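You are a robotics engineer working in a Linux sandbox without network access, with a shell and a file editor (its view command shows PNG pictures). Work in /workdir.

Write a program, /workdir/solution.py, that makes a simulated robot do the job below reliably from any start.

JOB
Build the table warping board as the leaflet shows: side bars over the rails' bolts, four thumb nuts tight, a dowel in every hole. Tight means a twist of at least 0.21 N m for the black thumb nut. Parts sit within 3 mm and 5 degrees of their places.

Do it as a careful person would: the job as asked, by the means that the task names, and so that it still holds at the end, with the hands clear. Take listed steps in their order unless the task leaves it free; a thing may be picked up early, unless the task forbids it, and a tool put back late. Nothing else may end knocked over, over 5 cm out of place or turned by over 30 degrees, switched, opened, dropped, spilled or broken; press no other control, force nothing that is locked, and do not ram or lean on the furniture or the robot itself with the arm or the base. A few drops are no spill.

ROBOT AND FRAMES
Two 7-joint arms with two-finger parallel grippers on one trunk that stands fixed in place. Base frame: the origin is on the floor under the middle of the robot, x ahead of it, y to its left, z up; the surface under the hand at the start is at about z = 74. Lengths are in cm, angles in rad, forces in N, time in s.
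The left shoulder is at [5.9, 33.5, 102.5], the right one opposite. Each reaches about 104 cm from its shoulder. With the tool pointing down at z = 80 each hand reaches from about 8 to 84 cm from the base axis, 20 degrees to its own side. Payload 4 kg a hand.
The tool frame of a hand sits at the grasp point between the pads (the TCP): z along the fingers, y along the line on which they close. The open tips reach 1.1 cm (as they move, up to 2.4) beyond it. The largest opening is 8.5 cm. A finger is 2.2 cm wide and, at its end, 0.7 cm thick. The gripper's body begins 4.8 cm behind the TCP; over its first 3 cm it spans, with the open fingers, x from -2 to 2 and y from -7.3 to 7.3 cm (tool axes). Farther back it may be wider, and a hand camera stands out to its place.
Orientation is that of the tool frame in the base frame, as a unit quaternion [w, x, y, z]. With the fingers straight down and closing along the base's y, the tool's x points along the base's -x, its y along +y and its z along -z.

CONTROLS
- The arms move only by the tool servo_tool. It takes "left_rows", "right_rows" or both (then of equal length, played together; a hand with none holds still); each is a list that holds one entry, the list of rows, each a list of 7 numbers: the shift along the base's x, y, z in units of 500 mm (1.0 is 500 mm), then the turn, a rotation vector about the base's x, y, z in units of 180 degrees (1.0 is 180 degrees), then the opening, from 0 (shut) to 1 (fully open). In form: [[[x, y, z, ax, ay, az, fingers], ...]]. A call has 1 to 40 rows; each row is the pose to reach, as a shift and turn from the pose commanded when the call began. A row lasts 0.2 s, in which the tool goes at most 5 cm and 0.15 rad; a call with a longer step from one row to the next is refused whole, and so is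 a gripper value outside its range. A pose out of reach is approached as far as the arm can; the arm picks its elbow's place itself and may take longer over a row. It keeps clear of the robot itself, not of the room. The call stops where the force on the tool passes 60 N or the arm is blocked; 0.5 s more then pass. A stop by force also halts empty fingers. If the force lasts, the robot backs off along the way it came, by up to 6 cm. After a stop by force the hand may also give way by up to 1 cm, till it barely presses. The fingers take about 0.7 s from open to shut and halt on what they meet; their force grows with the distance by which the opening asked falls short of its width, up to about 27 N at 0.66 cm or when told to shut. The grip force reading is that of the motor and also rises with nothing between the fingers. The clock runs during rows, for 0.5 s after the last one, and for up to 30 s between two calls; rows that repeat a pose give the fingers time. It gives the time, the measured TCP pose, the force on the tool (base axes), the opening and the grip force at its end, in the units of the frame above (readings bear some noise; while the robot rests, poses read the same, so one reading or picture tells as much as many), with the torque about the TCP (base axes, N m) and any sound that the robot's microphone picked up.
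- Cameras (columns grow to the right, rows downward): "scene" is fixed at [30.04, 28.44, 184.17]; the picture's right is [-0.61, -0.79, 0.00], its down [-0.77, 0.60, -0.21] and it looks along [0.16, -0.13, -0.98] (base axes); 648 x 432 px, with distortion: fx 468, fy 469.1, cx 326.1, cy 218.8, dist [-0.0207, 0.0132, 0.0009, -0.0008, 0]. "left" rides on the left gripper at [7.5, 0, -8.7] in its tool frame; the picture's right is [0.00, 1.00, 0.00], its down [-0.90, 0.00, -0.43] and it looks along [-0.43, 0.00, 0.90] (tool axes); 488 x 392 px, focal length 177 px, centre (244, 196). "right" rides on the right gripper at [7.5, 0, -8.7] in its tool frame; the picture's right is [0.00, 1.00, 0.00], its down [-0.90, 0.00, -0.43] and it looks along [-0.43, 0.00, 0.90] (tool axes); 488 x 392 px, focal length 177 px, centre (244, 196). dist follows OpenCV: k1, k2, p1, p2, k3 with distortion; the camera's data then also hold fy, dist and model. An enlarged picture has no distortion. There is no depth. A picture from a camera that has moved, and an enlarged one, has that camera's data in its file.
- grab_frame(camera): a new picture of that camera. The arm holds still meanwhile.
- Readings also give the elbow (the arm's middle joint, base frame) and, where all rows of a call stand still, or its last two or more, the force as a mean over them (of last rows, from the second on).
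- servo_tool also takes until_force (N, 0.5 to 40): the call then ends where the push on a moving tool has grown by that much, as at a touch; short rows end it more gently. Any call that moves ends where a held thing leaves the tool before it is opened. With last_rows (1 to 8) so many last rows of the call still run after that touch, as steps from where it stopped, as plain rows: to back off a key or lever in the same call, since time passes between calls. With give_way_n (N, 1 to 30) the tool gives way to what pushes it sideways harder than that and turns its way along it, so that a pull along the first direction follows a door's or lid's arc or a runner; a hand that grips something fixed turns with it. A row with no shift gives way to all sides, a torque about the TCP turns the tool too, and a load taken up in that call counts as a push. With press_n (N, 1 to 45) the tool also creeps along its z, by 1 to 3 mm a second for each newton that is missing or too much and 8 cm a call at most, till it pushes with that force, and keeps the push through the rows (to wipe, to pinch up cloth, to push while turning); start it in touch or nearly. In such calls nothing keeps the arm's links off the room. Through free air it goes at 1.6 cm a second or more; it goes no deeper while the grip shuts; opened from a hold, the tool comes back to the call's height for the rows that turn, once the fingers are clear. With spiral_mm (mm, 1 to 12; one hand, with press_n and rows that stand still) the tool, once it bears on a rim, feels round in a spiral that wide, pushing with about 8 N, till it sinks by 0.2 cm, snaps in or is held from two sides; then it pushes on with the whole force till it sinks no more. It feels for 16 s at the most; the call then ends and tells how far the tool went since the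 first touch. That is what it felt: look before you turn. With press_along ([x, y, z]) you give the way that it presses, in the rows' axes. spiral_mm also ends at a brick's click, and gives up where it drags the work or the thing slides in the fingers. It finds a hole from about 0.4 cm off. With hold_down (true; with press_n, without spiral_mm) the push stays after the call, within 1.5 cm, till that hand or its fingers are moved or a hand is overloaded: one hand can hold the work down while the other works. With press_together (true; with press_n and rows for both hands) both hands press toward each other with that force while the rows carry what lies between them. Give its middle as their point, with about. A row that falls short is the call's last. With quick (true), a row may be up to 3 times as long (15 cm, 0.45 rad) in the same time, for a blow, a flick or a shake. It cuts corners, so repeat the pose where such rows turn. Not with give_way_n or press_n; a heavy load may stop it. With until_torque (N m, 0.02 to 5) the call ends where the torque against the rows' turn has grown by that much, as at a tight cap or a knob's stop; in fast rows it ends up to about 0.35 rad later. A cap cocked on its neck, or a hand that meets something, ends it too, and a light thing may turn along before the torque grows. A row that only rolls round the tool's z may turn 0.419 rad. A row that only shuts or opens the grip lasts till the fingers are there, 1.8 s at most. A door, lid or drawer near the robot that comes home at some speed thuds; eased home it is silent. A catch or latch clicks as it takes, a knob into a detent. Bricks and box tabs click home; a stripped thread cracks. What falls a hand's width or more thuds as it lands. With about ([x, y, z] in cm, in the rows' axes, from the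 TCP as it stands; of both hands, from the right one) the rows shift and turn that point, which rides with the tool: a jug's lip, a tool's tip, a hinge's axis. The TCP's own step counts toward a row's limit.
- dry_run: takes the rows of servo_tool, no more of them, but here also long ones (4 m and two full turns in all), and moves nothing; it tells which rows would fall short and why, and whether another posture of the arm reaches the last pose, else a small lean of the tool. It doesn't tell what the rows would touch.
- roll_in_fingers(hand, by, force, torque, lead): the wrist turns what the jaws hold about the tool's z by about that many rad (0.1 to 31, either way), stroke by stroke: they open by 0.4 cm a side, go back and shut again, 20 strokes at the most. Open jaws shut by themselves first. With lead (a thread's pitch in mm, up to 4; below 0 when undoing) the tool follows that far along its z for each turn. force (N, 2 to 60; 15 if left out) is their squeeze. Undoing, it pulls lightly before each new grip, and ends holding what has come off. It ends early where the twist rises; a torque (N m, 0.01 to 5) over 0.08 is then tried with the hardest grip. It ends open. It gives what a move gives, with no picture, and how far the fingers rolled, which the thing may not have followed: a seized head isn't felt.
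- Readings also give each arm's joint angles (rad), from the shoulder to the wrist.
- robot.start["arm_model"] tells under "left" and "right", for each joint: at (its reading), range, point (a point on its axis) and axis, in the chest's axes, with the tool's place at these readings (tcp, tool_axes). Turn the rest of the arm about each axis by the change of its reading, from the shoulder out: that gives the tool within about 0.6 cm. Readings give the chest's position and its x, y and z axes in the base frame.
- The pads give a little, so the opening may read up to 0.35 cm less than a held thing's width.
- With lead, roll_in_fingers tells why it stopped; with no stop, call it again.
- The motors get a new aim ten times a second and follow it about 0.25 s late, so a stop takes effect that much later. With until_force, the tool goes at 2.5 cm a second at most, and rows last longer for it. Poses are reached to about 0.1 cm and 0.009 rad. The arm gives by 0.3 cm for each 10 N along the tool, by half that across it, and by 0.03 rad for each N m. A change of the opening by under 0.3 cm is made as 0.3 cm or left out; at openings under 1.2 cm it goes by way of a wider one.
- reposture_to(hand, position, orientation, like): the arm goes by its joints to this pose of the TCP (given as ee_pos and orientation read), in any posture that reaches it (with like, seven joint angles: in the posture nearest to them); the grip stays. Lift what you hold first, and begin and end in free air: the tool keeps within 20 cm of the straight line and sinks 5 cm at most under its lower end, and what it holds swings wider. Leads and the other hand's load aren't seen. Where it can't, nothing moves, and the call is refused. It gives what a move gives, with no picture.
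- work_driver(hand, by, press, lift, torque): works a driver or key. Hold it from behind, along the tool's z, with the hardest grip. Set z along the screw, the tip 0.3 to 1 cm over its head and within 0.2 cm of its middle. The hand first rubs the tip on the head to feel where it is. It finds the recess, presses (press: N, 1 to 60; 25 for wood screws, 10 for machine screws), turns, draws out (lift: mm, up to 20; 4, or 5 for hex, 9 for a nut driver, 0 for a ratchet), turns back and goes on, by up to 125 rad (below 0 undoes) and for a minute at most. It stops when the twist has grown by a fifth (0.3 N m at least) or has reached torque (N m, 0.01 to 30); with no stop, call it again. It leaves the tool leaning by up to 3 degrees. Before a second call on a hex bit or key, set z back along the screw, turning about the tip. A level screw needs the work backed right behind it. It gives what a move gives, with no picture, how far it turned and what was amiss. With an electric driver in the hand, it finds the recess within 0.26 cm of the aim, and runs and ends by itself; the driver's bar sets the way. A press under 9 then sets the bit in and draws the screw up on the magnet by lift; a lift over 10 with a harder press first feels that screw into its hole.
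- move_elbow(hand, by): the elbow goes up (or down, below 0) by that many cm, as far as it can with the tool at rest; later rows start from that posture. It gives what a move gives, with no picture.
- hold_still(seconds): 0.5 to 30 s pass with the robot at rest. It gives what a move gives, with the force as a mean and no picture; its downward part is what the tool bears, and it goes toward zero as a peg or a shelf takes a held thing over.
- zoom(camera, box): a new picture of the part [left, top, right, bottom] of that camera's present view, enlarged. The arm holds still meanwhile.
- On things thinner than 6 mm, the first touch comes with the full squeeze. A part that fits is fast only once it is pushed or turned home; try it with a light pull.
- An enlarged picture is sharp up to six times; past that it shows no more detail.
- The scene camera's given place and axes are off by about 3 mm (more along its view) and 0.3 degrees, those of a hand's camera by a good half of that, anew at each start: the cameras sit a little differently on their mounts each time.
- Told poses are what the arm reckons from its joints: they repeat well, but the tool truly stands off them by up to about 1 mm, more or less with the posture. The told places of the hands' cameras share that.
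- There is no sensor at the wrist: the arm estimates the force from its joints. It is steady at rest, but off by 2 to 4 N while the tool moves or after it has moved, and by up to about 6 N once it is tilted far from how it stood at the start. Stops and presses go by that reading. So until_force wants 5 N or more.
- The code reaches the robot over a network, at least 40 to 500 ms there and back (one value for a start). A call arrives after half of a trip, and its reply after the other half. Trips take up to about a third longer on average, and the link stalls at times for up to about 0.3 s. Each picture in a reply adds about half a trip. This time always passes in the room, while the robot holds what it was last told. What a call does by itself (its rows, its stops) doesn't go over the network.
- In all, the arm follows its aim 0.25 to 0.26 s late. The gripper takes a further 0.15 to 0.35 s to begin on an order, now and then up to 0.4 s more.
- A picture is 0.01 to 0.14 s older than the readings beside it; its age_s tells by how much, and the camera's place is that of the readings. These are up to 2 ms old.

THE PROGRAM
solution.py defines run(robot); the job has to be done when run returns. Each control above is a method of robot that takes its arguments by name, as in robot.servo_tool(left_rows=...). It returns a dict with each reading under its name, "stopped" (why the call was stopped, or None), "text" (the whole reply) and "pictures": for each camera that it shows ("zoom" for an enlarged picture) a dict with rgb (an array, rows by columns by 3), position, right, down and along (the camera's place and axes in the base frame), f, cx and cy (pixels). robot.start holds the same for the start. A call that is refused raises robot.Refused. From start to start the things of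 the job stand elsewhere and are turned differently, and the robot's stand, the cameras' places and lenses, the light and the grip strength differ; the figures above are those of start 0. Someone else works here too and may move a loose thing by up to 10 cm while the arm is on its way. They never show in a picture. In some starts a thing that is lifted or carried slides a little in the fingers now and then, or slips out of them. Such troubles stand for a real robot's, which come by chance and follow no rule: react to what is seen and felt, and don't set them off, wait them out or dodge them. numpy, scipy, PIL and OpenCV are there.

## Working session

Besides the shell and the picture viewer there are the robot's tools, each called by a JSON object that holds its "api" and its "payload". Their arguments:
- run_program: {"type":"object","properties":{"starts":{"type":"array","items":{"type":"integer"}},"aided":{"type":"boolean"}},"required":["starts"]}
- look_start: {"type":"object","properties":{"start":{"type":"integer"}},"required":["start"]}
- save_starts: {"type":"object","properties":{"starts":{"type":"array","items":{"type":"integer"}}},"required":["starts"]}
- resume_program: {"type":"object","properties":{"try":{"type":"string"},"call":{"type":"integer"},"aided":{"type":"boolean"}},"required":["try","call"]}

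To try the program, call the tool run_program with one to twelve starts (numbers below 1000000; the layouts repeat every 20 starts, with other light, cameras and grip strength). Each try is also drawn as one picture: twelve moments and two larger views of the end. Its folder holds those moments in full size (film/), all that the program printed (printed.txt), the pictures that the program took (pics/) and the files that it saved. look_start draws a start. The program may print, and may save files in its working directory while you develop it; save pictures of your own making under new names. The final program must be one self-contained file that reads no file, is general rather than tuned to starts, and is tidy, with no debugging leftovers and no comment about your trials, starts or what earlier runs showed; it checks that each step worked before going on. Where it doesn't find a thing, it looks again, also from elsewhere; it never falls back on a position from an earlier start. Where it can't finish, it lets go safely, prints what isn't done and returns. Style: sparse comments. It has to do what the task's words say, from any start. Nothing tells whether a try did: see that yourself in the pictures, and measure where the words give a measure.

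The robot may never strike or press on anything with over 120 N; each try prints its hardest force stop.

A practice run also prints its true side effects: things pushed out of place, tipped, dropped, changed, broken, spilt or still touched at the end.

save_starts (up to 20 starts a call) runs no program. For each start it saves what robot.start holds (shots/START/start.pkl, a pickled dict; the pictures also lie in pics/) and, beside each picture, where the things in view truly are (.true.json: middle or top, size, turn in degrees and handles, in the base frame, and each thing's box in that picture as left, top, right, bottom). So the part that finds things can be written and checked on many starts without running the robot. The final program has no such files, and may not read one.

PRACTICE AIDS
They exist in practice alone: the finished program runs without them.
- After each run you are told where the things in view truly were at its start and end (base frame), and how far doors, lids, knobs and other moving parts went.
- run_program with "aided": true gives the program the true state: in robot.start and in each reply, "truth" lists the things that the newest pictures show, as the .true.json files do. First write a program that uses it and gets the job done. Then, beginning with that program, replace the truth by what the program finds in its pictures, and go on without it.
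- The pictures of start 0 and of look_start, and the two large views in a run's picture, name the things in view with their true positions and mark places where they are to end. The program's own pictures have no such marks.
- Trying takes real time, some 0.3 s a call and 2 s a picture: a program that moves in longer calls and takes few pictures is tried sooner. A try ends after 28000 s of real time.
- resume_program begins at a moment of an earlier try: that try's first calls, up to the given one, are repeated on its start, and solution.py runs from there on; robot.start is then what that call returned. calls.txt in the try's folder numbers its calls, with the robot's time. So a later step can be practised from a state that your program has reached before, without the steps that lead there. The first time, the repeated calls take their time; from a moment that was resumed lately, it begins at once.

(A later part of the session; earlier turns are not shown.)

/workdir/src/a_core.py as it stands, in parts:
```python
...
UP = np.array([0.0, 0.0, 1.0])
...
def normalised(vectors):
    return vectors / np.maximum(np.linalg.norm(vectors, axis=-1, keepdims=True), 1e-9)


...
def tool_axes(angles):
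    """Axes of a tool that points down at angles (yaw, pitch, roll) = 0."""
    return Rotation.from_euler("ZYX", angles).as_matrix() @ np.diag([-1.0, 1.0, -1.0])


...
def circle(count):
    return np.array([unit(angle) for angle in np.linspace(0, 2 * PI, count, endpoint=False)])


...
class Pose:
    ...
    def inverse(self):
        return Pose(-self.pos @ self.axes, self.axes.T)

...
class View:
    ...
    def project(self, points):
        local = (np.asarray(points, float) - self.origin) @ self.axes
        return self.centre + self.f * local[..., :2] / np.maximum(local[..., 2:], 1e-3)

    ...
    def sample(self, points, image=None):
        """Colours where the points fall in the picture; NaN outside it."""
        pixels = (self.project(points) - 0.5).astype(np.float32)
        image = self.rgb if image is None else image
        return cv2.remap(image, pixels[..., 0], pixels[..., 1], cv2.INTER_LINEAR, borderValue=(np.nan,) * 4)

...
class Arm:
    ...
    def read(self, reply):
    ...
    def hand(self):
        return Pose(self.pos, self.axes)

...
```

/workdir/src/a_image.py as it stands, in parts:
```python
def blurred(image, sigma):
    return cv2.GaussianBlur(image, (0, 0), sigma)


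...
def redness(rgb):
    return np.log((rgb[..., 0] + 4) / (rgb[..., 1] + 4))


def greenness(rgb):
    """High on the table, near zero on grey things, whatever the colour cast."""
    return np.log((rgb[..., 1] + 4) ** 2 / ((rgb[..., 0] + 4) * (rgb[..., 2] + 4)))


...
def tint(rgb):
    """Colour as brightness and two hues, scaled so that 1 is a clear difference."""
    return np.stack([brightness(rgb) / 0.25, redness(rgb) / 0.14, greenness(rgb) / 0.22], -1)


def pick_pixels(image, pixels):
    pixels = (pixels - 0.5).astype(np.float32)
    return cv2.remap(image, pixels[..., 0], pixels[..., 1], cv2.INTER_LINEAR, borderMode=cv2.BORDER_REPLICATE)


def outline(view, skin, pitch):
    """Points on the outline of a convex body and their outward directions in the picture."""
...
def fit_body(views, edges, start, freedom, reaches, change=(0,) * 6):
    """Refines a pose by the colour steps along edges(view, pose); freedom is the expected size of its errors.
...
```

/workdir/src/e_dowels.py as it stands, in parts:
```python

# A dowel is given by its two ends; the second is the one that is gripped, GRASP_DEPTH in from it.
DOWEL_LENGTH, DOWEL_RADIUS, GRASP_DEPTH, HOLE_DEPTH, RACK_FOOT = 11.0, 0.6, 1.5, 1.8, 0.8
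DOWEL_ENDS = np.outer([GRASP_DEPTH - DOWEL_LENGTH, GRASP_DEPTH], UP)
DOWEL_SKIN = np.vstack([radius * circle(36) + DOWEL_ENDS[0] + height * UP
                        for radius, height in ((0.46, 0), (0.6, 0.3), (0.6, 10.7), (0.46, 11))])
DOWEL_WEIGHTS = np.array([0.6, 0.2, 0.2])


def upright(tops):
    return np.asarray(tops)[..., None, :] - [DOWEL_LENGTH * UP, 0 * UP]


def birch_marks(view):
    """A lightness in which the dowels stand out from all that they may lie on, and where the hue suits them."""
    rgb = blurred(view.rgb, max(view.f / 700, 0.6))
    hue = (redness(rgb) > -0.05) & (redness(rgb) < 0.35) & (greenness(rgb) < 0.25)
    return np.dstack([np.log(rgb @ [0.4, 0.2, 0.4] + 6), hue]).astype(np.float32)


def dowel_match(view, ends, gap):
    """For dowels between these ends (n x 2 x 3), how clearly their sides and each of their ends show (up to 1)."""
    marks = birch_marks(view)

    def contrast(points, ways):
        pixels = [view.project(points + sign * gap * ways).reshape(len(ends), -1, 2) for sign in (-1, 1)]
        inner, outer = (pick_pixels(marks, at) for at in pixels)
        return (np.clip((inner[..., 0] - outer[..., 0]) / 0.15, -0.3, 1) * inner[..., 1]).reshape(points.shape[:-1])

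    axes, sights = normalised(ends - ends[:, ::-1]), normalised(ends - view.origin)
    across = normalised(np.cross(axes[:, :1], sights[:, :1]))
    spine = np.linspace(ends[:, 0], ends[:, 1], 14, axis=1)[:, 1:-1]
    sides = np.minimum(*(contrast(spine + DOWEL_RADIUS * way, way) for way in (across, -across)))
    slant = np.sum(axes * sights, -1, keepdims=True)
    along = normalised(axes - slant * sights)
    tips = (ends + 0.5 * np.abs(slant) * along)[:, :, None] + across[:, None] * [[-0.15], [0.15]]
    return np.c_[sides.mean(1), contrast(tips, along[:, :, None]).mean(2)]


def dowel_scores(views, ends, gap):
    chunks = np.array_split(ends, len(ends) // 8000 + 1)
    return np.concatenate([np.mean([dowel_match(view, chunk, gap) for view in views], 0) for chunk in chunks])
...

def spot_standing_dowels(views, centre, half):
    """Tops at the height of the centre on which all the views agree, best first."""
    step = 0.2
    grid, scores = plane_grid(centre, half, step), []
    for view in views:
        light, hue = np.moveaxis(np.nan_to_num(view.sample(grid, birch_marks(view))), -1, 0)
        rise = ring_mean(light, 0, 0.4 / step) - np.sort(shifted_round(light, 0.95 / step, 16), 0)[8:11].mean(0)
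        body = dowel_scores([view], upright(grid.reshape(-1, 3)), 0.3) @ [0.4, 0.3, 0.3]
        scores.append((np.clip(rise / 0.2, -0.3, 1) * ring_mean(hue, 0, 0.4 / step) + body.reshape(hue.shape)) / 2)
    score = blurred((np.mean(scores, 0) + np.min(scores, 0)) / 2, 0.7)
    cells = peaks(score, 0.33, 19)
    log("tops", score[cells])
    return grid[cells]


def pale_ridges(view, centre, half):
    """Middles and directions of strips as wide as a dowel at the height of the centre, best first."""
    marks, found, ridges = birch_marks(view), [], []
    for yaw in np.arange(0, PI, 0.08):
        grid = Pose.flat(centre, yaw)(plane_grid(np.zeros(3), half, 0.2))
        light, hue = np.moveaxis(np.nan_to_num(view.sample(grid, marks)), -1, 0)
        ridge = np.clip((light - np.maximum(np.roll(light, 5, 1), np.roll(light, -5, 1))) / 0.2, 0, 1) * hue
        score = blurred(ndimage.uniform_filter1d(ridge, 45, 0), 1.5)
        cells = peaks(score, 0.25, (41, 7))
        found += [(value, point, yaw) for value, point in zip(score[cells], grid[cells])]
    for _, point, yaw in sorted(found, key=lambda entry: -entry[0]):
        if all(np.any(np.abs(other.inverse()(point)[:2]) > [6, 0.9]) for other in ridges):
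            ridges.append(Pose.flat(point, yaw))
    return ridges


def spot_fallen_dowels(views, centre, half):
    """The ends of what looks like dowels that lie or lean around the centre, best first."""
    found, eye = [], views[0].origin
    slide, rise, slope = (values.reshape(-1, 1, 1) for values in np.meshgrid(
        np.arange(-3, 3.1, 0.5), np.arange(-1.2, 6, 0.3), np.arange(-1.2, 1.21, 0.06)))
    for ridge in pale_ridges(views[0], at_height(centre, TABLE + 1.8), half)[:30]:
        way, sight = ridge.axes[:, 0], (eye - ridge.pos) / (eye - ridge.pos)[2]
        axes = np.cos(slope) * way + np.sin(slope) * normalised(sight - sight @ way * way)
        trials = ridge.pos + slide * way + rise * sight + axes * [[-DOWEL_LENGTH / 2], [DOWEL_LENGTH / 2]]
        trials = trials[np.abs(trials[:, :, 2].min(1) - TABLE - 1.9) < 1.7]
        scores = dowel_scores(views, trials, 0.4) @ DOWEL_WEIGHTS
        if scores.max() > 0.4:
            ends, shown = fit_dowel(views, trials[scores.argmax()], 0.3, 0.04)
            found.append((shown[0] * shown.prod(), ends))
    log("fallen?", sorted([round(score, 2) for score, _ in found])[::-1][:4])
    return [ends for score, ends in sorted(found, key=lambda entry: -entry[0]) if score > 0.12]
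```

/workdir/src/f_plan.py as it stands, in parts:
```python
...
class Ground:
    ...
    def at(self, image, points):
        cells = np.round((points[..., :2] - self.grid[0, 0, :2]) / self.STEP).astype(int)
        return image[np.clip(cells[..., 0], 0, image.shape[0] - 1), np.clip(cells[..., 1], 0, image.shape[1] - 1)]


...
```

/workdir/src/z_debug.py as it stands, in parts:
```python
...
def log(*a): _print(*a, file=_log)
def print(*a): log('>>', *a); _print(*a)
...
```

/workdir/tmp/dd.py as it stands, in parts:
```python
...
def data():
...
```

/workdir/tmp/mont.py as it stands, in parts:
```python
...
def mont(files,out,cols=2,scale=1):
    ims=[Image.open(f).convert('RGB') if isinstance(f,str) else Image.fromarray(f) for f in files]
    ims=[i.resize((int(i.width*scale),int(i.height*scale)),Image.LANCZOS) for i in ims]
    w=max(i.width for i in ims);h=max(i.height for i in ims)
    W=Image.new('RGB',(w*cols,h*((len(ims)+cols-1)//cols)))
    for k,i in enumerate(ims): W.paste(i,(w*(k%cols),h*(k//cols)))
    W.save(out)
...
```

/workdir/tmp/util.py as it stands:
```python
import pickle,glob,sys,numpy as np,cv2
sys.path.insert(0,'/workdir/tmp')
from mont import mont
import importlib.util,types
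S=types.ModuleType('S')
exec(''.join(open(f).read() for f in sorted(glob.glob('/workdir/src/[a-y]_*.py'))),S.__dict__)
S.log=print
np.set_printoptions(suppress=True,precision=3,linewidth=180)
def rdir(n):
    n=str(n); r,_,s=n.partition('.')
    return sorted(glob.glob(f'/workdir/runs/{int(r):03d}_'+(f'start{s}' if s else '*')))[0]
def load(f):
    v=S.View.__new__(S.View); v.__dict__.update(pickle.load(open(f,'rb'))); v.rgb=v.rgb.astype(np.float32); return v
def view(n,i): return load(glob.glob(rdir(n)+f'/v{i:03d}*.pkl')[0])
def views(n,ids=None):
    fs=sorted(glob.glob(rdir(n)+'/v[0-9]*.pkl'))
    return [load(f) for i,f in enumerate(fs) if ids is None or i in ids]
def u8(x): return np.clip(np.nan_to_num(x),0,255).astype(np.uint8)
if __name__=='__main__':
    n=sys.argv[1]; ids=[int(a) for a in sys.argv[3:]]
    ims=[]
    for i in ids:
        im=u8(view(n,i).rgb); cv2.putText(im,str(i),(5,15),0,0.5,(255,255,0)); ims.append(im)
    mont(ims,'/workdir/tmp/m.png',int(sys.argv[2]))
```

View /workdir/tmp/m_hand.png

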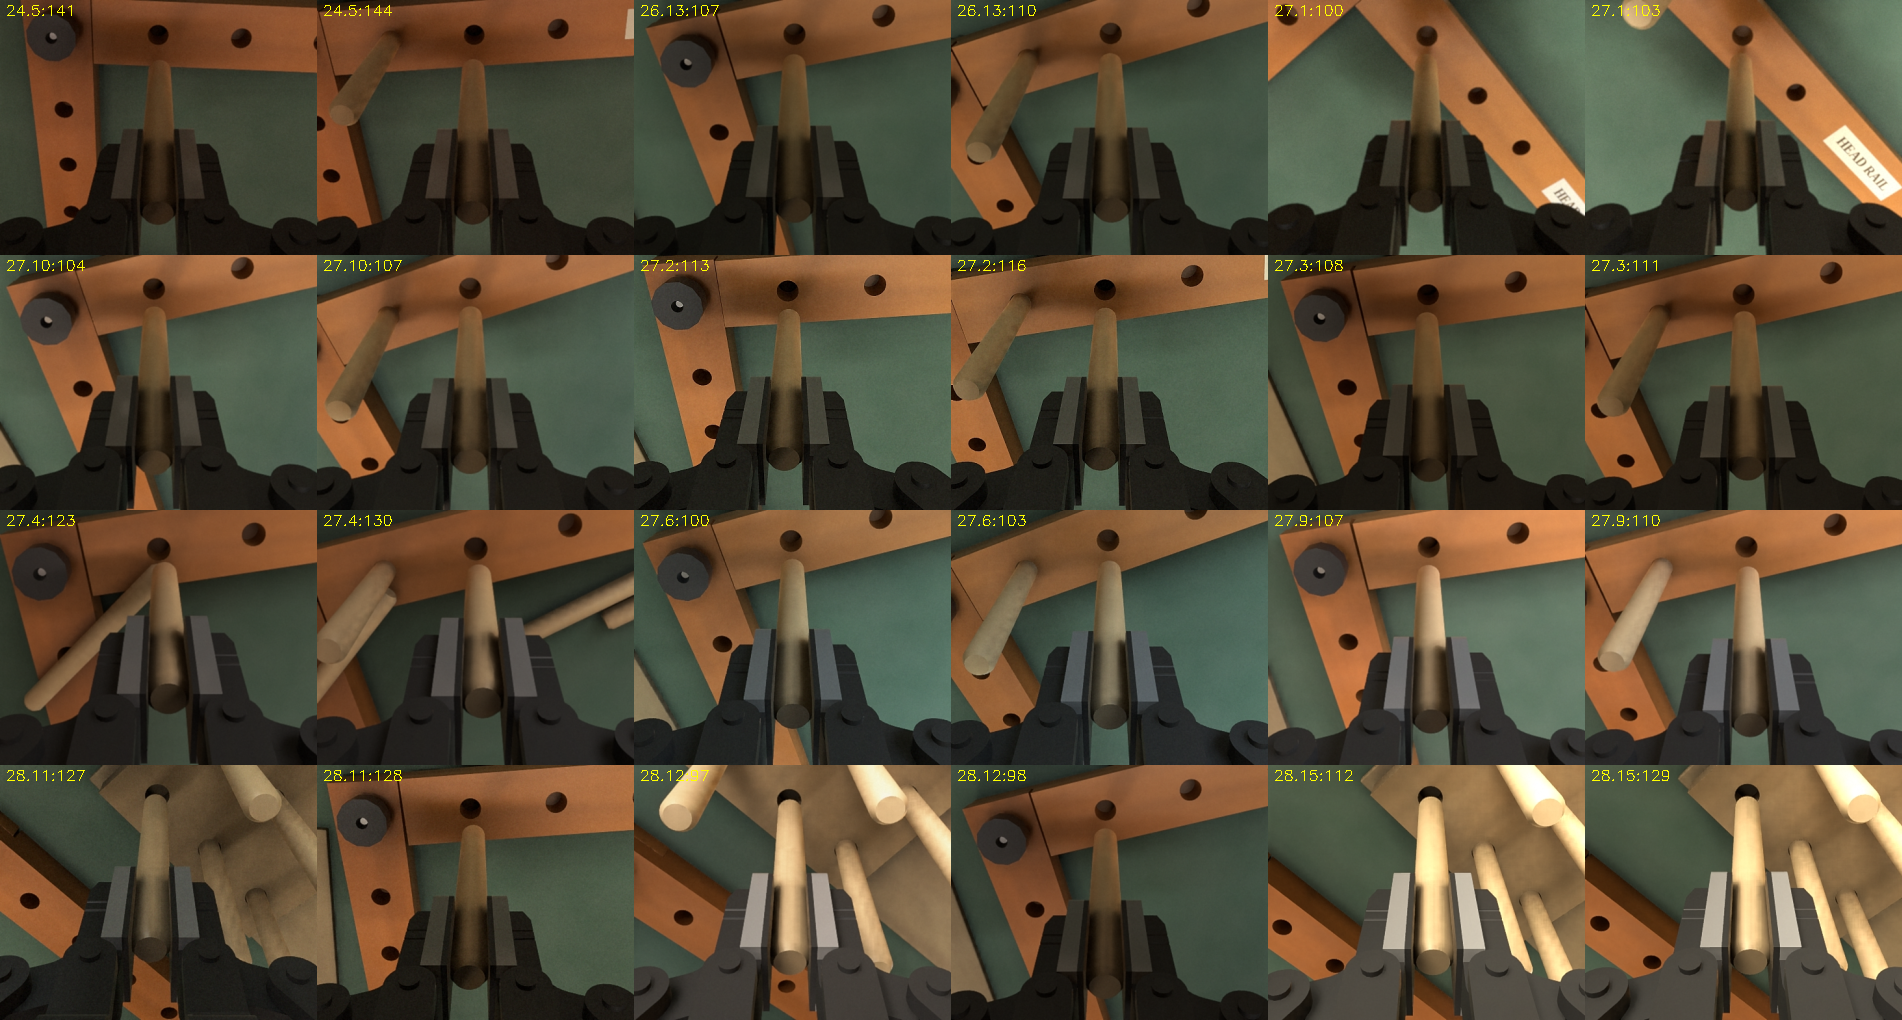

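View /workdir/tmp/m_stands.png

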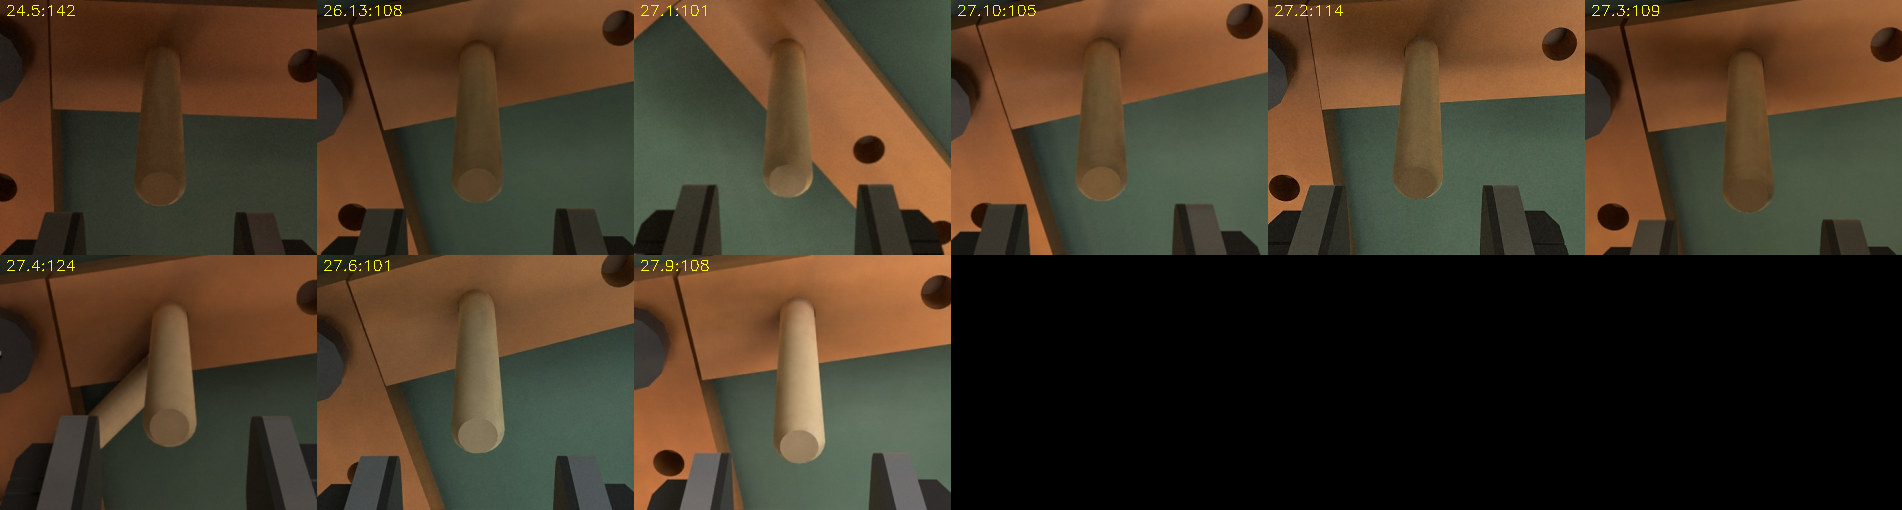

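```bash
cd /workdir && python3 - <<'EOF'
s=open('src/e_dowels.py').read()
a=s.index('# A dowel is given'); b=s.index('def spot_standing_dowels')
new='''# A dowel is given by its two ends; the second is the one that is gripped, GRASP_DEPTH in from it.
DOWEL_LENGTH, DOWEL_RADIUS, GRASP_DEPTH, HOLE_DEPTH, RACK_FOOT = 11.0, 0.6, 1.5, 1.8, 0.8
DOWEL_WEIGHTS = np.array([0.5, 0.25, 0.25])


def upright(tops, length=DOWEL_LENGTH - HOLE_DEPTH):
    """The ends of standing dowels, as far as they are out of their holes."""
    return np.asarray(tops)[..., None, :] - [length * UP, 0 * UP]


def dowel_marks(view):
    """The tint, a lightness in which dowels stand out from what they lie on, and where the hue suits them."""
    rgb = blurred(view.rgb, max(view.f / 700, 0.6))
    hue = (redness(rgb) > -0.05) & (redness(rgb) < 0.38) & (greenness(rgb) < 0.28)
    return tint(rgb).astype(np.float32), np.dstack([np.log(rgb @ [0.4, 0.2, 0.4] + 6), hue]).astype(np.float32)


def dowel_match(view, ends, gap, pale):
    """For dowels between these ends (n x 2 x 3), how clearly their sides and each of their ends show (up to 1).

    Where the light falls on a dowel it is pale; else any change of colour counts."""
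    marks = dowel_marks(view)[pale]

    def contrast(points, ways):
        pixels = [view.project(points + sign * gap * ways).reshape(len(ends), -1, 2) for sign in (-1, 1)]
        inner, outer = (pick_pixels(marks, at).reshape(*points.shape[:-1], -1) for at in pixels)
        if pale:
            return np.clip((inner[..., 0] - outer[..., 0]) / 0.15, -0.3, 1) * inner[..., 1]
        return np.tanh(np.sum((inner - outer) ** 2, -1) / 0.6)

    axes, sights = normalised(ends - ends[:, ::-1]), normalised(ends - view.origin)
    across = normalised(np.cross(axes[:, :1], sights[:, :1]))
    spine = np.linspace(ends[:, 0], ends[:, 1], 14, axis=1)[:, 1:-1]
    sides = np.minimum(*(contrast(spine + DOWEL_RADIUS * way, way) for way in (across, -across)))
    slant = np.sum(axes * sights, -1, keepdims=True)
    along, slant, across = normalised(axes - slant * sights)[:, :, None], np.abs(slant)[..., None], across[:, None]
    cos, sin = (wave(np.linspace(-1, 1, 7))[:, None] for wave in (np.cos, np.sin))
    rims = ends[:, :, None] + 0.48 * (cos * slant * along + sin * across)
    return np.c_[sides.mean(1), contrast(rims, normalised(cos * along + sin * slant * across)).mean(2)]


def dowel_scores(views, ends, gap, pale):
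    chunks = np.array_split(ends, len(ends) // 8000 + 1)
    return np.vstack([np.mean([dowel_match(view, chunk, gap, pale) for view in views], 0) for chunk in chunks])


def fit_dowel(views, ends, shift, tilt, across=(0.6, 0.8, 0), pale=False):
    """Finds a dowel near these ends, given how far off its grasp point and its lean may be (y lies across).

    Also tells how clearly its sides and ends show."""
    axis, length = normalised(ends[1] - ends[0]), np.linalg.norm(ends[1] - ends[0])
    side = normalised(np.cross(across, axis))
    start = Pose(ends[1] - GRASP_DEPTH * axis, np.c_[side, np.cross(axis, side), axis])
    local = upright(GRASP_DEPTH * UP, length)
    skin = np.vstack([radius * circle(36) + local[0] + height * UP
                      for radius, height in ((0.46, 0), (0.6, 0.3), (0.6, length - 0.3), (0.46, length))])
    freedom = np.r_[np.broadcast_to(shift, 3), np.broadcast_to(tilt, 2), 0.001]
    change, draws = np.zeros(6), freedom * np.random.default_rng(0).normal(size=(3000, 6))
    for share, gap in ((1.3, 0.3), (0.6, 0.18), (0.3, 0.1)):
        trials = change + share * draws
        axes = Rotation.from_rotvec(trials[:, 3:]).apply(UP)
        scores = dowel_scores(views, start(trials[:, None, :3] + local[:, 2:] * axes[:, None]), gap, pale)
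        change = trials[np.argmax(scores @ DOWEL_WEIGHTS - 0.005 * np.sum((trials / freedom) ** 2, 1))]
    pose, _ = fit_body(views, lambda view, at: outline(view, at(skin), 0.4), start, freedom, (0.15, 0.07), change)
    return pose(local), np.maximum(dowel_scores(views, pose(local)[None], 0.25 if pale else 0.12, pale)[0], 0)


'''
s=s[:a]+new+s[b:]
s=s.replace("view.sample(grid, birch_marks(view))","view.sample(grid, dowel_marks(view)[1])").replace("upright(grid.reshape(-1, 3)), 0.3)","upright(grid.reshape(-1, 3)), 0.3, True)")
s=s.replace("marks, found, ridges = birch_marks(view), [], []","marks, found, ridges = dowel_marks(view)[1], [], []")
s=s.replace("dowel_scores(views, trials, 0.4) @","dowel_scores(views, trials, 0.4, True) @").replace("trials[scores.argmax()], 0.3, 0.04)","trials[scores.argmax()], 0.3, 0.04, pale=True)")
open('src/e_dowels.py','w').write(s)
EOF
cat > tmp/dh.py <<'EOF'
from dd import *
import time
rng=np.random.default_rng(1)
D=[e for e in data() if e['kind']=='hand']
bad=0;n=0;sh=[]
t=time.time()
for e in D[int(sys.argv[1])::int(sys.argv[2])]:
    v=view(e['run'],e['v']); hand=S.Pose(v.tcp,v.tool)
    R=S.tool_axes((0,e['pitch'],0))
    held=S.upright(1.5*S.UP,11)@R+0.9*S.UP
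    res=[]
    for dz,dp in ((0,0),(-0.5,0),(-0.9,0),(0.4,0.0),(-0.3,0.08),(-0.3,-0.08)):
        ax=S.normalised(held[0]-held[1])
        h=held+dz*ax; h[0,0]+=dp*9.5; h[1,0]-=dp*1.5
        h[0]=h[1]+11*S.normalised(h[0]-h[1])
        ends,shown=S.fit_dowel([v],hand(h),(0.12,0.05,0.6),(0.005,0.06),v.tool[:,1])
        res.append((hand.inverse()(ends)-held,shown))
    r=np.array([x[0] for x in res])
    # error across the line of sight of the lower end and along z
    sight=S.normalised(held[0]-S.CAMERA_PLACE); lat=np.cross(sight,[0,1,0])
    lo=r[:,0]@lat; 
    flag=np.abs(lo-np.median(lo)).max()>0.08 or np.abs(r[:,1,2]-np.median(r[:,1,2])).max()>0.4
    print(e['run'],e['v'],r[0,0].round(2),r[0,1].round(2),res[0][1].round(2),'x0',r[:,0,0].round(2),'z',r[:,1,2].round(2),'***' if flag else '')
    sh.append(res[0][1])
print(np.min(sh,0),time.time()-t)
EOF
cd tmp; (python3 dh.py 0 2 > o0.txt &  python3 dh.py 1 2 > o1.txt; wait); cat o0.txt o1.txt | cut -c1-190
```

```text
24.5 141 [-0.02 -0.01  0.  ] [ 0.05 -0.06  0.  ] [1.   0.96 1.  ] x0 [-0.02 -0.02 -0.01 -0.03 -0.02 -0.02] z [ 0.   -0.02 -0.03  0.02 -0.01 -0.01] 
24.5 147 [ 0.09 -0.04 -0.09] [ 0.13 -0.05 -0.09] [1.   0.91 1.  ] x0 [0.09 0.1  0.09 0.07 0.08 0.09] z [-0.09 -0.11 -0.1  -0.04 -0.05 -0.09] 
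24.5 153 [-0.03 -0.01  0.07] [-0.12 -0.04  0.08] [1.   0.9  0.98] x0 [-0.03  0.11  0.11 -0.04  0.12 -0.03] z [ 0.08 -0.26 -0.26  0.1  -0.27  0.09] 
24.5 159 [ 0.03 -0.01  0.13] [-0.05 -0.05  0.13] [1.   0.92 1.  ] x0 [0.03 0.04 0.04 0.04 0.04 0.03] z [0.13 0.11 0.1  0.11 0.11 0.13] 
24.5 165 [-0.01  0.03  0.2 ] [-0.03  0.    0.2 ] [0.97 0.98 1.  ] x0 [-0.01  0.    0.01 -0.01  0.01  0.  ] z [0.2  0.18 0.16 0.21 0.15 0.17] 
24.5 171 [-0.01  0.04 -0.01] [ 0.02 -0.01 -0.01] [0.99 0.94 1.  ] x0 [-0.01 -0.01 -0.01 -0.02 -0.01 -0.01] z [-0.01 -0.02 -0.01  0.02 -0.01 -0.02] 
26.13 107 [ 0.03  0.01 -0.1 ] [ 0.07 -0.03 -0.1 ] [0.98 0.99 0.91] x0 [0.03 0.05 0.04 0.04 0.05 0.05] z [-0.1  -0.14 -0.13 -0.13 -0.17 -0.15] 
26.13 113 [-0.03  0.01  0.1 ] [-0.01  0.02  0.1 ] [0.98 0.76 1.  ] x0 [-0.03 -0.02  0.19 -0.03  0.19 -0.03] z [ 0.1   0.09 -0.45  0.11 -0.44  0.1 ] ***
26.13 119 [ 0.08 -0.03 -0.18] [ 0.06  0.   -0.18] [1.   0.92 1.  ] x0 [0.08 0.1  0.1  0.08 0.08 0.09] z [-0.18 -0.22 -0.23 -0.17 -0.18 -0.2 ] 
26.13 130 [ 0.04 -0.01 -0.18] [ 0.11  0.   -0.18] [1.   0.95 0.99] x0 [0.04 0.04 0.04 0.03 0.03 0.05] z [-0.18 -0.18 -0.17 -0.14 -0.15 -0.19] 
27.1 100 [-0.04  0.01 -0.08] [ 0.09  0.03 -0.08] [0.94 0.78 1.  ] x0 [-0.04 -0.05 -0.04 -0.05  0.35 -0.04] z [-0.08 -0.06 -0.08 -0.04  0.17 -0.08] ***
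27.1 106 [-0.07 -0.01 -0.09] [ 0.07  0.04 -0.09] [0.89 0.78 1.  ] x0 [-0.07 -0.06 -0.06 -0.07  0.74 -0.06] z [-0.09 -0.12 -0.12 -0.08  0.32 -0.12] ***
27.1 116 [ 0.01 -0.01 -0.03] [ 0.08  0.02 -0.03] [0.99 0.96 0.87] x0 [0.01 0.01 0.01 0.01 0.01 0.01] z [-0.03 -0.03 -0.04 -0.03 -0.03 -0.04] 
27.1 138 [ 0.05  0.   -0.05] [ 0.14  0.03 -0.05] [1.   0.85 1.  ] x0 [0.05 0.05 0.05 0.04 0.05 0.05] z [-0.05 -0.05 -0.06 -0.01 -0.04 -0.05] 
27.10 107 [ 0.1  -0.   -0.02] [ 0.05  0.02 -0.02] [0.97 1.   1.  ] x0 [0.1  0.1  0.11 0.1  0.1  0.11] z [-0.02 -0.03 -0.03 -0.01 -0.02 -0.04] 
27.10 117 [-0.06  0.03 -0.  ] [-0.09 -0.01 -0.  ] [1.   0.68 1.  ] x0 [-0.06 -0.05 -0.05 -0.06 -0.06 -0.06] z [-0.   -0.02 -0.02  0.02 -0.01 -0.01] 
27.10 127 [ 0.05  0.   -0.07] [ 0.03  0.04 -0.07] [1.   0.86 0.94] x0 [0.05 0.2  0.34 0.03 0.2  0.04] z [-0.07 -0.46 -0.8  -0.01 -0.45 -0.03] ***
27.10 133 [0.08 0.01 0.02] [-0.03  0.04  0.02] [0.99 0.95 0.95] x0 [0.08 0.09 0.09 0.07 0.09 0.08] z [0.02 0.01 0.01 0.05 0.01 0.04] 
27.2 116 [0.04 0.01 0.05] [-0.08 -0.05  0.05] [0.98 0.99 1.  ] x0 [0.04 0.03 0.05 0.03 0.03 0.03] z [0.05 0.09 0.04 0.11 0.1  0.1 ] 
27.2 142 [-0.01  0.02 -0.06] [-0.03  0.01 -0.06] [1.   0.77 1.  ] x0 [-0.01 -0.   -0.02 -0.01 -0.01 -0.02] z [-0.06 -0.09 -0.06 -0.06 -0.08 -0.04] 
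27.2 148 [ 0.01 -0.03  0.16] [-0.16 -0.04  0.16] [1. 1. 1.] x0 [0.01 0.02 0.03 0.01 0.03 0.01] z [0.16 0.13 0.12 0.18 0.13 0.16] 
27.3 108 [ 0.1   0.01 -0.12] [ 0.11  0.02 -0.12] [0.99 1.   0.97] x0 [0.1  0.11 0.11 0.1  0.1  0.11] z [-0.12 -0.14 -0.14 -0.12 -0.13 -0.14] 
27.3 114 [-0.01  0.01  0.01] [-0.05  0.    0.01] [0.99 0.99 1.  ] x0 [-0.01 -0.01  0.   -0.02 -0.02 -0.02] z [ 0.01 -0.   -0.03  0.03  0.03  0.04] 
27.3 124 [-0.01 -0.01  0.27] [-0.17  0.03  0.27] [1.   0.98 0.95] x0 [-0.01 -0.01 -0.01 -0.02 -0.01 -0.02] z [0.27 0.27 0.26 0.28 0.26 0.28] 
27.3 138 [ 0.04  0.01 -0.16] [ 0.09  0.02 -0.15] [1.  0.9 1. ] x0 [0.04 0.22 0.2  0.03 0.19 0.05] z [-0.15 -0.57 -0.52 -0.11 -0.5  -0.17] 
27.4 123 [ 0.03 -0.    0.26] [-0.16 -0.04  0.23] [0.98 0.93 0.96] x0 [ 0.03  0.02  0.01 -0.03  0.03  0.02] z [0.23 0.23 0.25 0.33 0.21 0.24] 
27.4 133 [ 0.1  -0.01 -0.03] [ 0.06  0.   -0.04] [1.   0.66 1.  ] x0 [0.1  0.67 0.12 0.61 0.63 0.11] z [-0.04  0.61 -0.08  0.62  0.54 -0.07] ***
27.4 139 [ 0.15 -0.   -0.11] [ 0.12  0.   -0.12] [0.96 0.73 1.  ] x0 [0.15 0.14 0.17 0.14 0.15 0.17] z [-0.12 -0.1  -0.17 -0.08 -0.11 -0.15] 
27.6 100 [ 0.05 -0.01 -0.09] [ 0.06  0.01 -0.09] [0.99 0.95 0.93] x0 [0.05 0.05 0.05 0.04 0.05 0.05] z [-0.09 -0.1  -0.11 -0.08 -0.1  -0.11] 
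27.9 107 [0.03 0.03 0.06] [0.03 0.   0.06] [0.96 0.95 1.  ] x0 [0.03 0.03 0.05 0.03 0.04 0.04] z [0.06 0.05 0.01 0.07 0.03 0.02] 
27.9 113 [0.   0.04 0.02] [-0.02  0.    0.02] [0.97 0.99 1.  ] x0 [0.   0.01 0.01 0.01 0.01 0.  ] z [ 0.02  0.   -0.01  0.    0.01  0.02] 
27.9 135 [0.19 0.01 0.3 ] [-0.31 -0.01  0.23] [0.93 0.78 1.  ] x0 [0.19 0.19 0.42 0.18 0.41 0.18] z [ 0.23  0.22 -0.33  0.25 -0.31  0.25] ***
27.9 139 [-0.26  0.01  0.42] [-0.37 -0.01  0.39] [0.91 0.25 1.  ] x0 [-0.26 -0.28  0.24 -0.29 -0.07 -0.27] z [ 0.39  0.37 -1.01  0.39 -1.19  0.41] ***
28.11 128 [ 0.01 -0.    0.12] [ 0.01 -0.07  0.12] [1. 1. 1.] x0 [0.01 0.01 0.01 0.   0.01 0.  ] z [0.12 0.11 0.12 0.14 0.12 0.13] 
28.11 199 [-1.78  0.07 -0.13] [ 0.2  -0.08  0.05] [0.96 0.61 1.  ] x0 [-1.78 -0.87 -1.94 -1.22  1.38 -1.95] z [ 0.05  0.26 -0.    0.23  0.45  0.01] ***
28.11 260 [-1.32  0.08  0.14] [ 0.06 -0.07  0.23] [0.97 0.59 1.  ] x0 [-1.32 -1.31 -1.08 -1.06 -1.02 -1.42] z [0.23 0.21 0.26 0.27 0.24 0.26] ***
28.12 98 [ 0.04 -0.01 -0.16] [ 0.12  0.01 -0.15] [0.99 0.96 0.9 ] x0 [0.04 0.04 0.04 0.04 0.04 0.05] z [-0.15 -0.15 -0.17 -0.15 -0.15 -0.18] 
28.12 197 [ 0.08  0.01 -0.07] [ 0.1   0.   -0.07] [1.   0.98 0.99] x0 [0.08 0.08 0.08 0.08 0.08 0.08] z [-0.07 -0.09 -0.08 -0.07 -0.08 -0.08] 
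28.15 129 [ 0.1  -0.03  0.03] [-0.06  0.05  0.03] [1. 1. 1.] x0 [0.1  0.11 0.11 0.1  0.11 0.1 ] z [0.03 0.01 0.01 0.04 0.02 0.02] 
28.15 184 [ 0.04 -0.02  0.13] [-0.05  0.06  0.13] [1. 1. 1.] x0 [0.04 0.04 0.05 0.04 0.05 0.04] z [0.13 0.12 0.11 0.14 0.12 0.12] 
28.15 484 [ 0.06 -0.05 -0.01] [ 0.05  0.04 -0.01] [0.99 1.   1.  ] x0 [0.06 0.07 0.52 0.06 0.55 0.06] z [-0.01 -0.02 -1.16  0.01  0.18 -0.01] ***
28.15 548 [ 0.09  0.02 -0.06] [ 0.12  0.   -0.06] [1.   0.98 1.  ] x0 [0.09 0.1  0.11 0.1  0.09 0.11] z [-0.06 -0.09 -0.11 -0.07 -0.06 -0.1 ] 
[0.891 0.246 0.875] 26.633029460906982
24.5 144 [ 0.04 -0.04 -0.04] [ 0.09 -0.05 -0.04] [1.   0.97 1.  ] x0 [0.04 0.05 0.05 0.04 0.05 0.05] z [-0.04 -0.06 -0.05 -0.04 -0.05 -0.05] 
24.5 150 [-0.05  0.01  0.06] [-0.02 -0.01  0.06] [1.   0.93 1.  ] x0 [-0.05 -0.05 -0.04 -0.06 -0.05 -0.05] z [0.06 0.04 0.03 0.06 0.05 0.04] 
24.5 156 [-0.03 -0.01  0.19] [-0.08 -0.05  0.19] [1.   0.91 0.96] x0 [-0.03  0.11  0.13 -0.03  0.11 -0.04] z [ 0.19 -0.13 -0.21  0.21 -0.12  0.22] 
24.5 162 [ 0.02 -0.02 -0.05] [ 0.04 -0.06 -0.05] [1.   0.96 1.  ] x0 [0.02 0.12 0.28 0.01 0.12 0.02] z [-0.05 -0.31 -0.7  -0.02 -0.3  -0.07] ***
24.5 168 [-0.05  0.02 -0.03] [-0.01 -0.   -0.03] [0.95 0.97 1.  ] x0 [-0.05 -0.05 -0.06 -0.06 -0.05 -0.06] z [-0.03 -0.03 -0.02 -0.   -0.03 -0.03] 
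24.5 174 [-0.03  0.03  0.17] [-0.02 -0.    0.17] [0.98 0.98 1.  ] x0 [-0.03 -0.01 -0.01 -0.03 -0.01 -0.02] z [0.17 0.13 0.12 0.19 0.13 0.14] 
26.13 110 [ 0.21 -0.02 -0.08] [ 0.1  -0.01 -0.08] [0.99 1.   1.  ] x0 [0.21 0.17 0.22 0.18 0.21 0.2 ] z [-0.08  0.03 -0.11  0.03 -0.08 -0.05] 
26.13 116 [0.03 0.   0.  ] [-0.01  0.01  0.  ] [1.   0.45 0.91] x0 [0.03 0.04 0.03 0.02 1.09 0.01] z [ 0.    0.03 -0.03  0.01  0.42 -0.03] ***
26.13 122 [ 0.02 -0.02 -0.16] [ 0.05 -0.   -0.16] [0.99 0.93 1.  ] x0 [0.02 0.03 0.2  0.03 0.19 0.04] z [-0.16 -0.17 -0.58 -0.19 -0.57 -0.21] 
26.13 133 [0.05 0.01 0.01] [-0.01 -0.02  0.01] [0.99 0.99 0.99] x0 [0.05 0.05 0.07 0.07 0.06 0.05] z [ 0.01 -0.   -0.04 -0.05 -0.01 -0.01] 
27.1 103 [-0.    0.01  0.  ] [0.06 0.03 0.  ] [0.95 0.77 1.  ] x0 [-0.   -0.01  0.    0.01  0.42  0.01] z [ 0.    0.02 -0.02 -0.05  0.23 -0.04] ***
27.1 109 [-0.    0.03 -0.13] [ 0.02  0.02 -0.13] [1.   0.61 0.97] x0 [-0.   -0.    0.14 -0.    0.84  0.  ] z [-0.13 -0.12 -0.48 -0.13  0.29 -0.14] ***
27.1 135 [-0.57  0.04 -0.64] [-0.04  0.03 -0.63] [0.93 0.91 1.  ] x0 [-0.57 -0.57 -0.57 -0.82 -0.57 -0.8 ] z [-0.63 -0.64 -0.64 -0.03 -0.63 -0.08] ***
27.10 104 [-0.04 -0.01 -0.06] [-0.03  0.03 -0.06] [0.98 0.99 0.91] x0 [-0.04 -0.03 -0.03 -0.04 -0.03 -0.03] z [-0.06 -0.06 -0.08 -0.05 -0.06 -0.06] 
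27.10 114 [-0.08  0.02 -0.02] [-0.04 -0.01 -0.02] [1.   0.82 1.  ] x0 [-0.08 -0.08 -0.07 -0.08 -0.08 -0.08] z [-0.02 -0.03 -0.06 -0.03 -0.03 -0.04] 
27.10 120 [-0.02 -0.01 -0.08] [-0.03  0.04 -0.08] [1.   0.88 1.  ] x0 [-0.02 -0.02 -0.02 -0.01 -0.02 -0.02] z [-0.08 -0.08 -0.09 -0.1  -0.07 -0.08] 
27.10 130 [0.09 0.   0.05] [-0.06  0.05  0.05] [0.87 1.   0.87] x0 [0.09 0.1  0.1  0.09 0.1  0.1 ] z [0.05 0.03 0.04 0.06 0.04 0.04] 
27.2 113 [-0.06 -0.01  0.11] [-0.16 -0.05  0.11] [0.99 1.   1.  ] x0 [-0.06 -0.06 -0.06 -0.06 -0.06 -0.06] z [0.11 0.09 0.09 0.11 0.09 0.11] 
27.2 131 [-0.04 -0.01  0.21] [-0.13 -0.04  0.21] [0.92 0.96 1.  ] x0 [-0.04 -0.04 -0.03 -0.04 -0.03 -0.04] z [0.21 0.21 0.18 0.23 0.18 0.22] 
27.2 145 [-0.02 -0.01  0.13] [-0.08 -0.04  0.13] [1.   0.98 1.  ] x0 [-0.02 -0.02  0.28 -0.02 -0.01 -0.02] z [ 0.13  0.13 -0.6   0.14  0.11  0.14] ***
27.2 151 [ 0.   -0.    0.18] [-0.15 -0.04  0.18] [1.   0.99 1.  ] x0 [ 0.    0.01  0.   -0.    0.   -0.  ] z [0.18 0.17 0.18 0.2  0.18 0.19] 
27.3 111 [ 0.15 -0.02  0.07] [0.05 0.02 0.07] [0.99 1.   0.98] x0 [0.15 0.16 0.15 0.14 0.15 0.15] z [0.07 0.05 0.06 0.09 0.07 0.06] 
27.3 121 [ 0.02  0.02 -0.08] [ 0.07 -0.05 -0.08] [1.   0.73 1.  ] x0 [0.02 0.03 0.02 0.01 0.02 0.02] z [-0.08 -0.12 -0.09 -0.05 -0.08 -0.09] 
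27.3 127 [ 0.08 -0.02  0.02] [-0.06  0.04  0.02] [1.   0.99 0.98] x0 [ 0.08  0.06  0.26 -0.22  0.26  0.06] z [ 0.02  0.06 -0.4   0.77 -0.39  0.07] ***
27.3 141 [-0.15 -0.02 -0.36] [ 0.02 -0.05 -0.33] [0.99 0.95 1.  ] x0 [-0.15 -0.17 -0.17 -0.18 -0.17 -0.16] z [-0.33 -0.29 -0.3  -0.28 -0.29 -0.32] 
27.4 130 [-0.04  0.01  0.28] [-0.24 -0.04  0.25] [0.97 1.   0.98] x0 [-0.04 -0.01 -0.02 -0.05 -0.01 -0.03] z [0.25 0.19 0.23 0.3  0.2  0.24] 
27.4 136 [ 0.03  0.01 -0.08] [ 0.03 -0.   -0.08] [1.   0.92 1.  ] x0 [ 0.03  0.2   0.2  -0.24  0.2   0.03] z [-0.08 -0.49 -0.49  0.6  -0.51 -0.08] ***
27.4 150 [-0.12  0.01  0.37] [-0.3   0.02  0.32] [0.92 0.5  1.  ] x0 [-0.12  0.1  -0.   -0.17  0.07 -0.21] z [ 0.32 -0.05  0.1   0.41  0.01  0.49] 
27.6 103 [ 0.08 -0.01 -0.09] [ 0.1   0.01 -0.09] [0.97 0.99 1.  ] x0 [0.08 0.08 0.09 0.09 0.07 0.08] z [-0.09 -0.11 -0.11 -0.13 -0.07 -0.1 ] 
27.9 110 [ 0.06  0.02 -0.  ] [ 0.02  0.   -0.  ] [0.96 0.99 1.  ] x0 [0.06 0.07 0.07 0.06 0.07 0.07] z [-0.   -0.01 -0.02  0.01 -0.01 -0.01] 
27.9 116 [ 0.02 -0.01 -0.11] [ 0.08  0.   -0.11] [1.   0.85 1.  ] x0 [0.02 0.01 0.01 0.   0.02 0.01] z [-0.11 -0.09 -0.09 -0.07 -0.11 -0.09] 
27.9 136 [-0.18  0.01  0.33] [-0.31  0.01  0.31] [0.92 0.8  1.  ] x0 [-0.18 -0.2  -0.08 -0.2  -0.08 -0.19] z [0.31 0.38 0.08 0.36 0.08 0.3 ] 
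28.11 127 [-0.01  0.    0.2 ] [-0.08 -0.06  0.2 ] [0.74 1.   0.94] x0 [-0.01  0.01  0.01 -0.01 -0.   -0.04] z [0.2  0.15 0.14 0.21 0.17 0.28] 
28.11 198 [-0.05 -0.01  0.33] [-0.21 -0.05  0.33] [0.72 1.   1.  ] x0 [-0.05 -0.05 -0.05 -0.05 -0.04 -0.05] z [0.33 0.32 0.32 0.33 0.31 0.33] 
28.11 259 [ 0.23 -0.   -0.23] [-0.18 -0.06 -0.22] [0.79 1.   0.96] x0 [0.23 0.22 0.22 0.05 0.22 0.2 ] z [-0.22 -0.2  -0.18  0.25 -0.21 -0.17] ***
28.12 97 [ 0.01 -0.06  0.03] [-0.07  0.02  0.03] [0.97 1.   1.  ] x0 [0.01 0.01 0.01 0.   0.01 0.01] z [0.03 0.02 0.03 0.05 0.03 0.03] 
28.12 196 [ 0.04 -0.02  0.13] [-0.1   0.02  0.13] [0.97 1.   1.  ] x0 [0.04 0.05 0.05 0.04 0.05 0.04] z [0.13 0.09 0.1  0.13 0.11 0.12] 
28.15 112 [ 0.07 -0.01  0.09] [-0.06  0.05  0.09] [0.99 1.   1.  ] x0 [0.07 0.07 0.07 0.07 0.07 0.07] z [0.09 0.08 0.08 0.1  0.08 0.09] 
28.15 130 [ 0.13  0.   -0.13] [ 0.14  0.01 -0.13] [1.   0.97 1.  ] x0 [0.13 0.12 0.14 0.12 0.13 0.13] z [-0.13 -0.12 -0.16 -0.13 -0.14 -0.16] 
28.15 309 [ 0.04 -0.02  0.06] [-0.07  0.05  0.06] [1. 1. 1.] x0 [0.04 0.04 0.05 0.04 0.6  0.04] z [0.06 0.04 0.01 0.07 0.16 0.05] ***
28.15 547 [ 0.13  0.   -0.06] [ 0.11  0.03 -0.06] [0.99 1.   1.  ] x0 [0.13 0.13 0.52 0.13 0.36 0.13] z [-0.06 -0.07 -1.03 -0.07 -0.63 -0.08] ***
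[0.715 0.445 0.872] 26.42353391647339
```

```bash
cd /workdir/tmp && cat > dv.py <<'EOF'
from dd import *
def draw(v,E,cols=((0,255,255),(255,0,0),(255,255,0)),sc=1.5):
    im=cv2.resize(u8(v.rgb*1.6),None,fx=sc,fy=sc,interpolation=cv2.INTER_CUBIC)
    for ends,c in zip(E,cols):
        ax=S.normalised(ends[1]-ends[0]); L=np.linalg.norm(ends[1]-ends[0]); sd=S.normalised(np.cross([.6,.8,0.1],ax))
        P=S.Pose(ends[0],np.c_[sd,np.cross(ax,sd),ax])
        skin=np.vstack([r*S.circle(36)+h*S.UP for r,h in ((.46,0),(.6,.3),(.6,L-.3),(.46,L))])
        p,_=S.outline(v,P(skin),0.4)
        for q in v.project(p): cv2.circle(im,tuple(int(x) for x in q*sc),1,c,-1)
    return im
if __name__=='__main__':
  ims=[]
  for run,i,dz,dp in (('26.13',113,-.9,0),('27.10',127,-.9,0),('28.15',484,-.9,0),('27.4',133,-.5,0),('27.1',106,-.3,.08),('28.11',199,0,0)):
    v=view(run,i); hand=S.Pose(v.tcp,v.tool); held=S.upright(1.5*S.UP,11)@S.tool_axes((0,0,0))+0.9*S.UP
    E=[]
    for z,p in ((0,0),(dz,dp)):
        h=held+[0,0,z]; h[0,0]+=p*9.5; h[1,0]-=p*1.5
        ends,sh=S.fit_dowel([v],hand(h),(0.12,0.05,0.6),(0.005,0.06),v.tool[:,1]); E.append(ends); print(run,i,sh, S.dowel_scores([v],ends[None],0.3,False),S.dowel_scores([v],ends[None],0.18,False))
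    ims.append(draw(v,E)[:,216:516])
  mont(ims,'/workdir/tmp/m.png',6)
EOF
python3 dv.py
```

```text
26.13 113 [0.985 0.757 1.   ] [[0.996 0.897 1.   ]] [[0.984 0.825 1.   ]]
26.13 113 [0.999 0.77  0.693] [[0.982 0.892 0.946]] [[0.963 0.83  0.88 ]]
27.10 127 [0.999 0.858 0.94 ] [[0.981 0.927 1.   ]] [[0.979 0.899 1.   ]]
27.10 127 [0.997 0.873 0.982] [[0.988 0.937 1.   ]] [[0.992 0.901 1.   ]]
28.15 484 [0.992 1.    1.   ] [[0.994 1.    1.   ]] [[0.991 1.    1.   ]]
28.15 484 [0.939 1.    0.857] [[0.993 1.    0.88 ]] [[0.985 1.    0.882]]
27.4 133 [0.882 0.891 1.   ] [[0.898 0.998 1.   ]] [[0.906 0.965 1.   ]]
27.4 133 [0.892 0.944 1.   ] [[0.873 0.987 1.   ]] [[0.903 0.993 1.   ]]
27.1 106 [0.891 0.782 1.   ] [[0.993 0.904 1.   ]] [[0.996 0.834 0.992]]
27.1 106 [0.966 0.645 1.   ] [[0.978 0.865 1.   ]] [[0.97 0.68 1.  ]]
28.11 199 [0.957 0.609 1.   ] [[0.925 0.859 1.   ]] [[0.933 0.784 1.   ]]
28.11 199 [0.957 0.609 1.   ] [[0.925 0.859 1.   ]] [[0.933 0.784 1.   ]]
```

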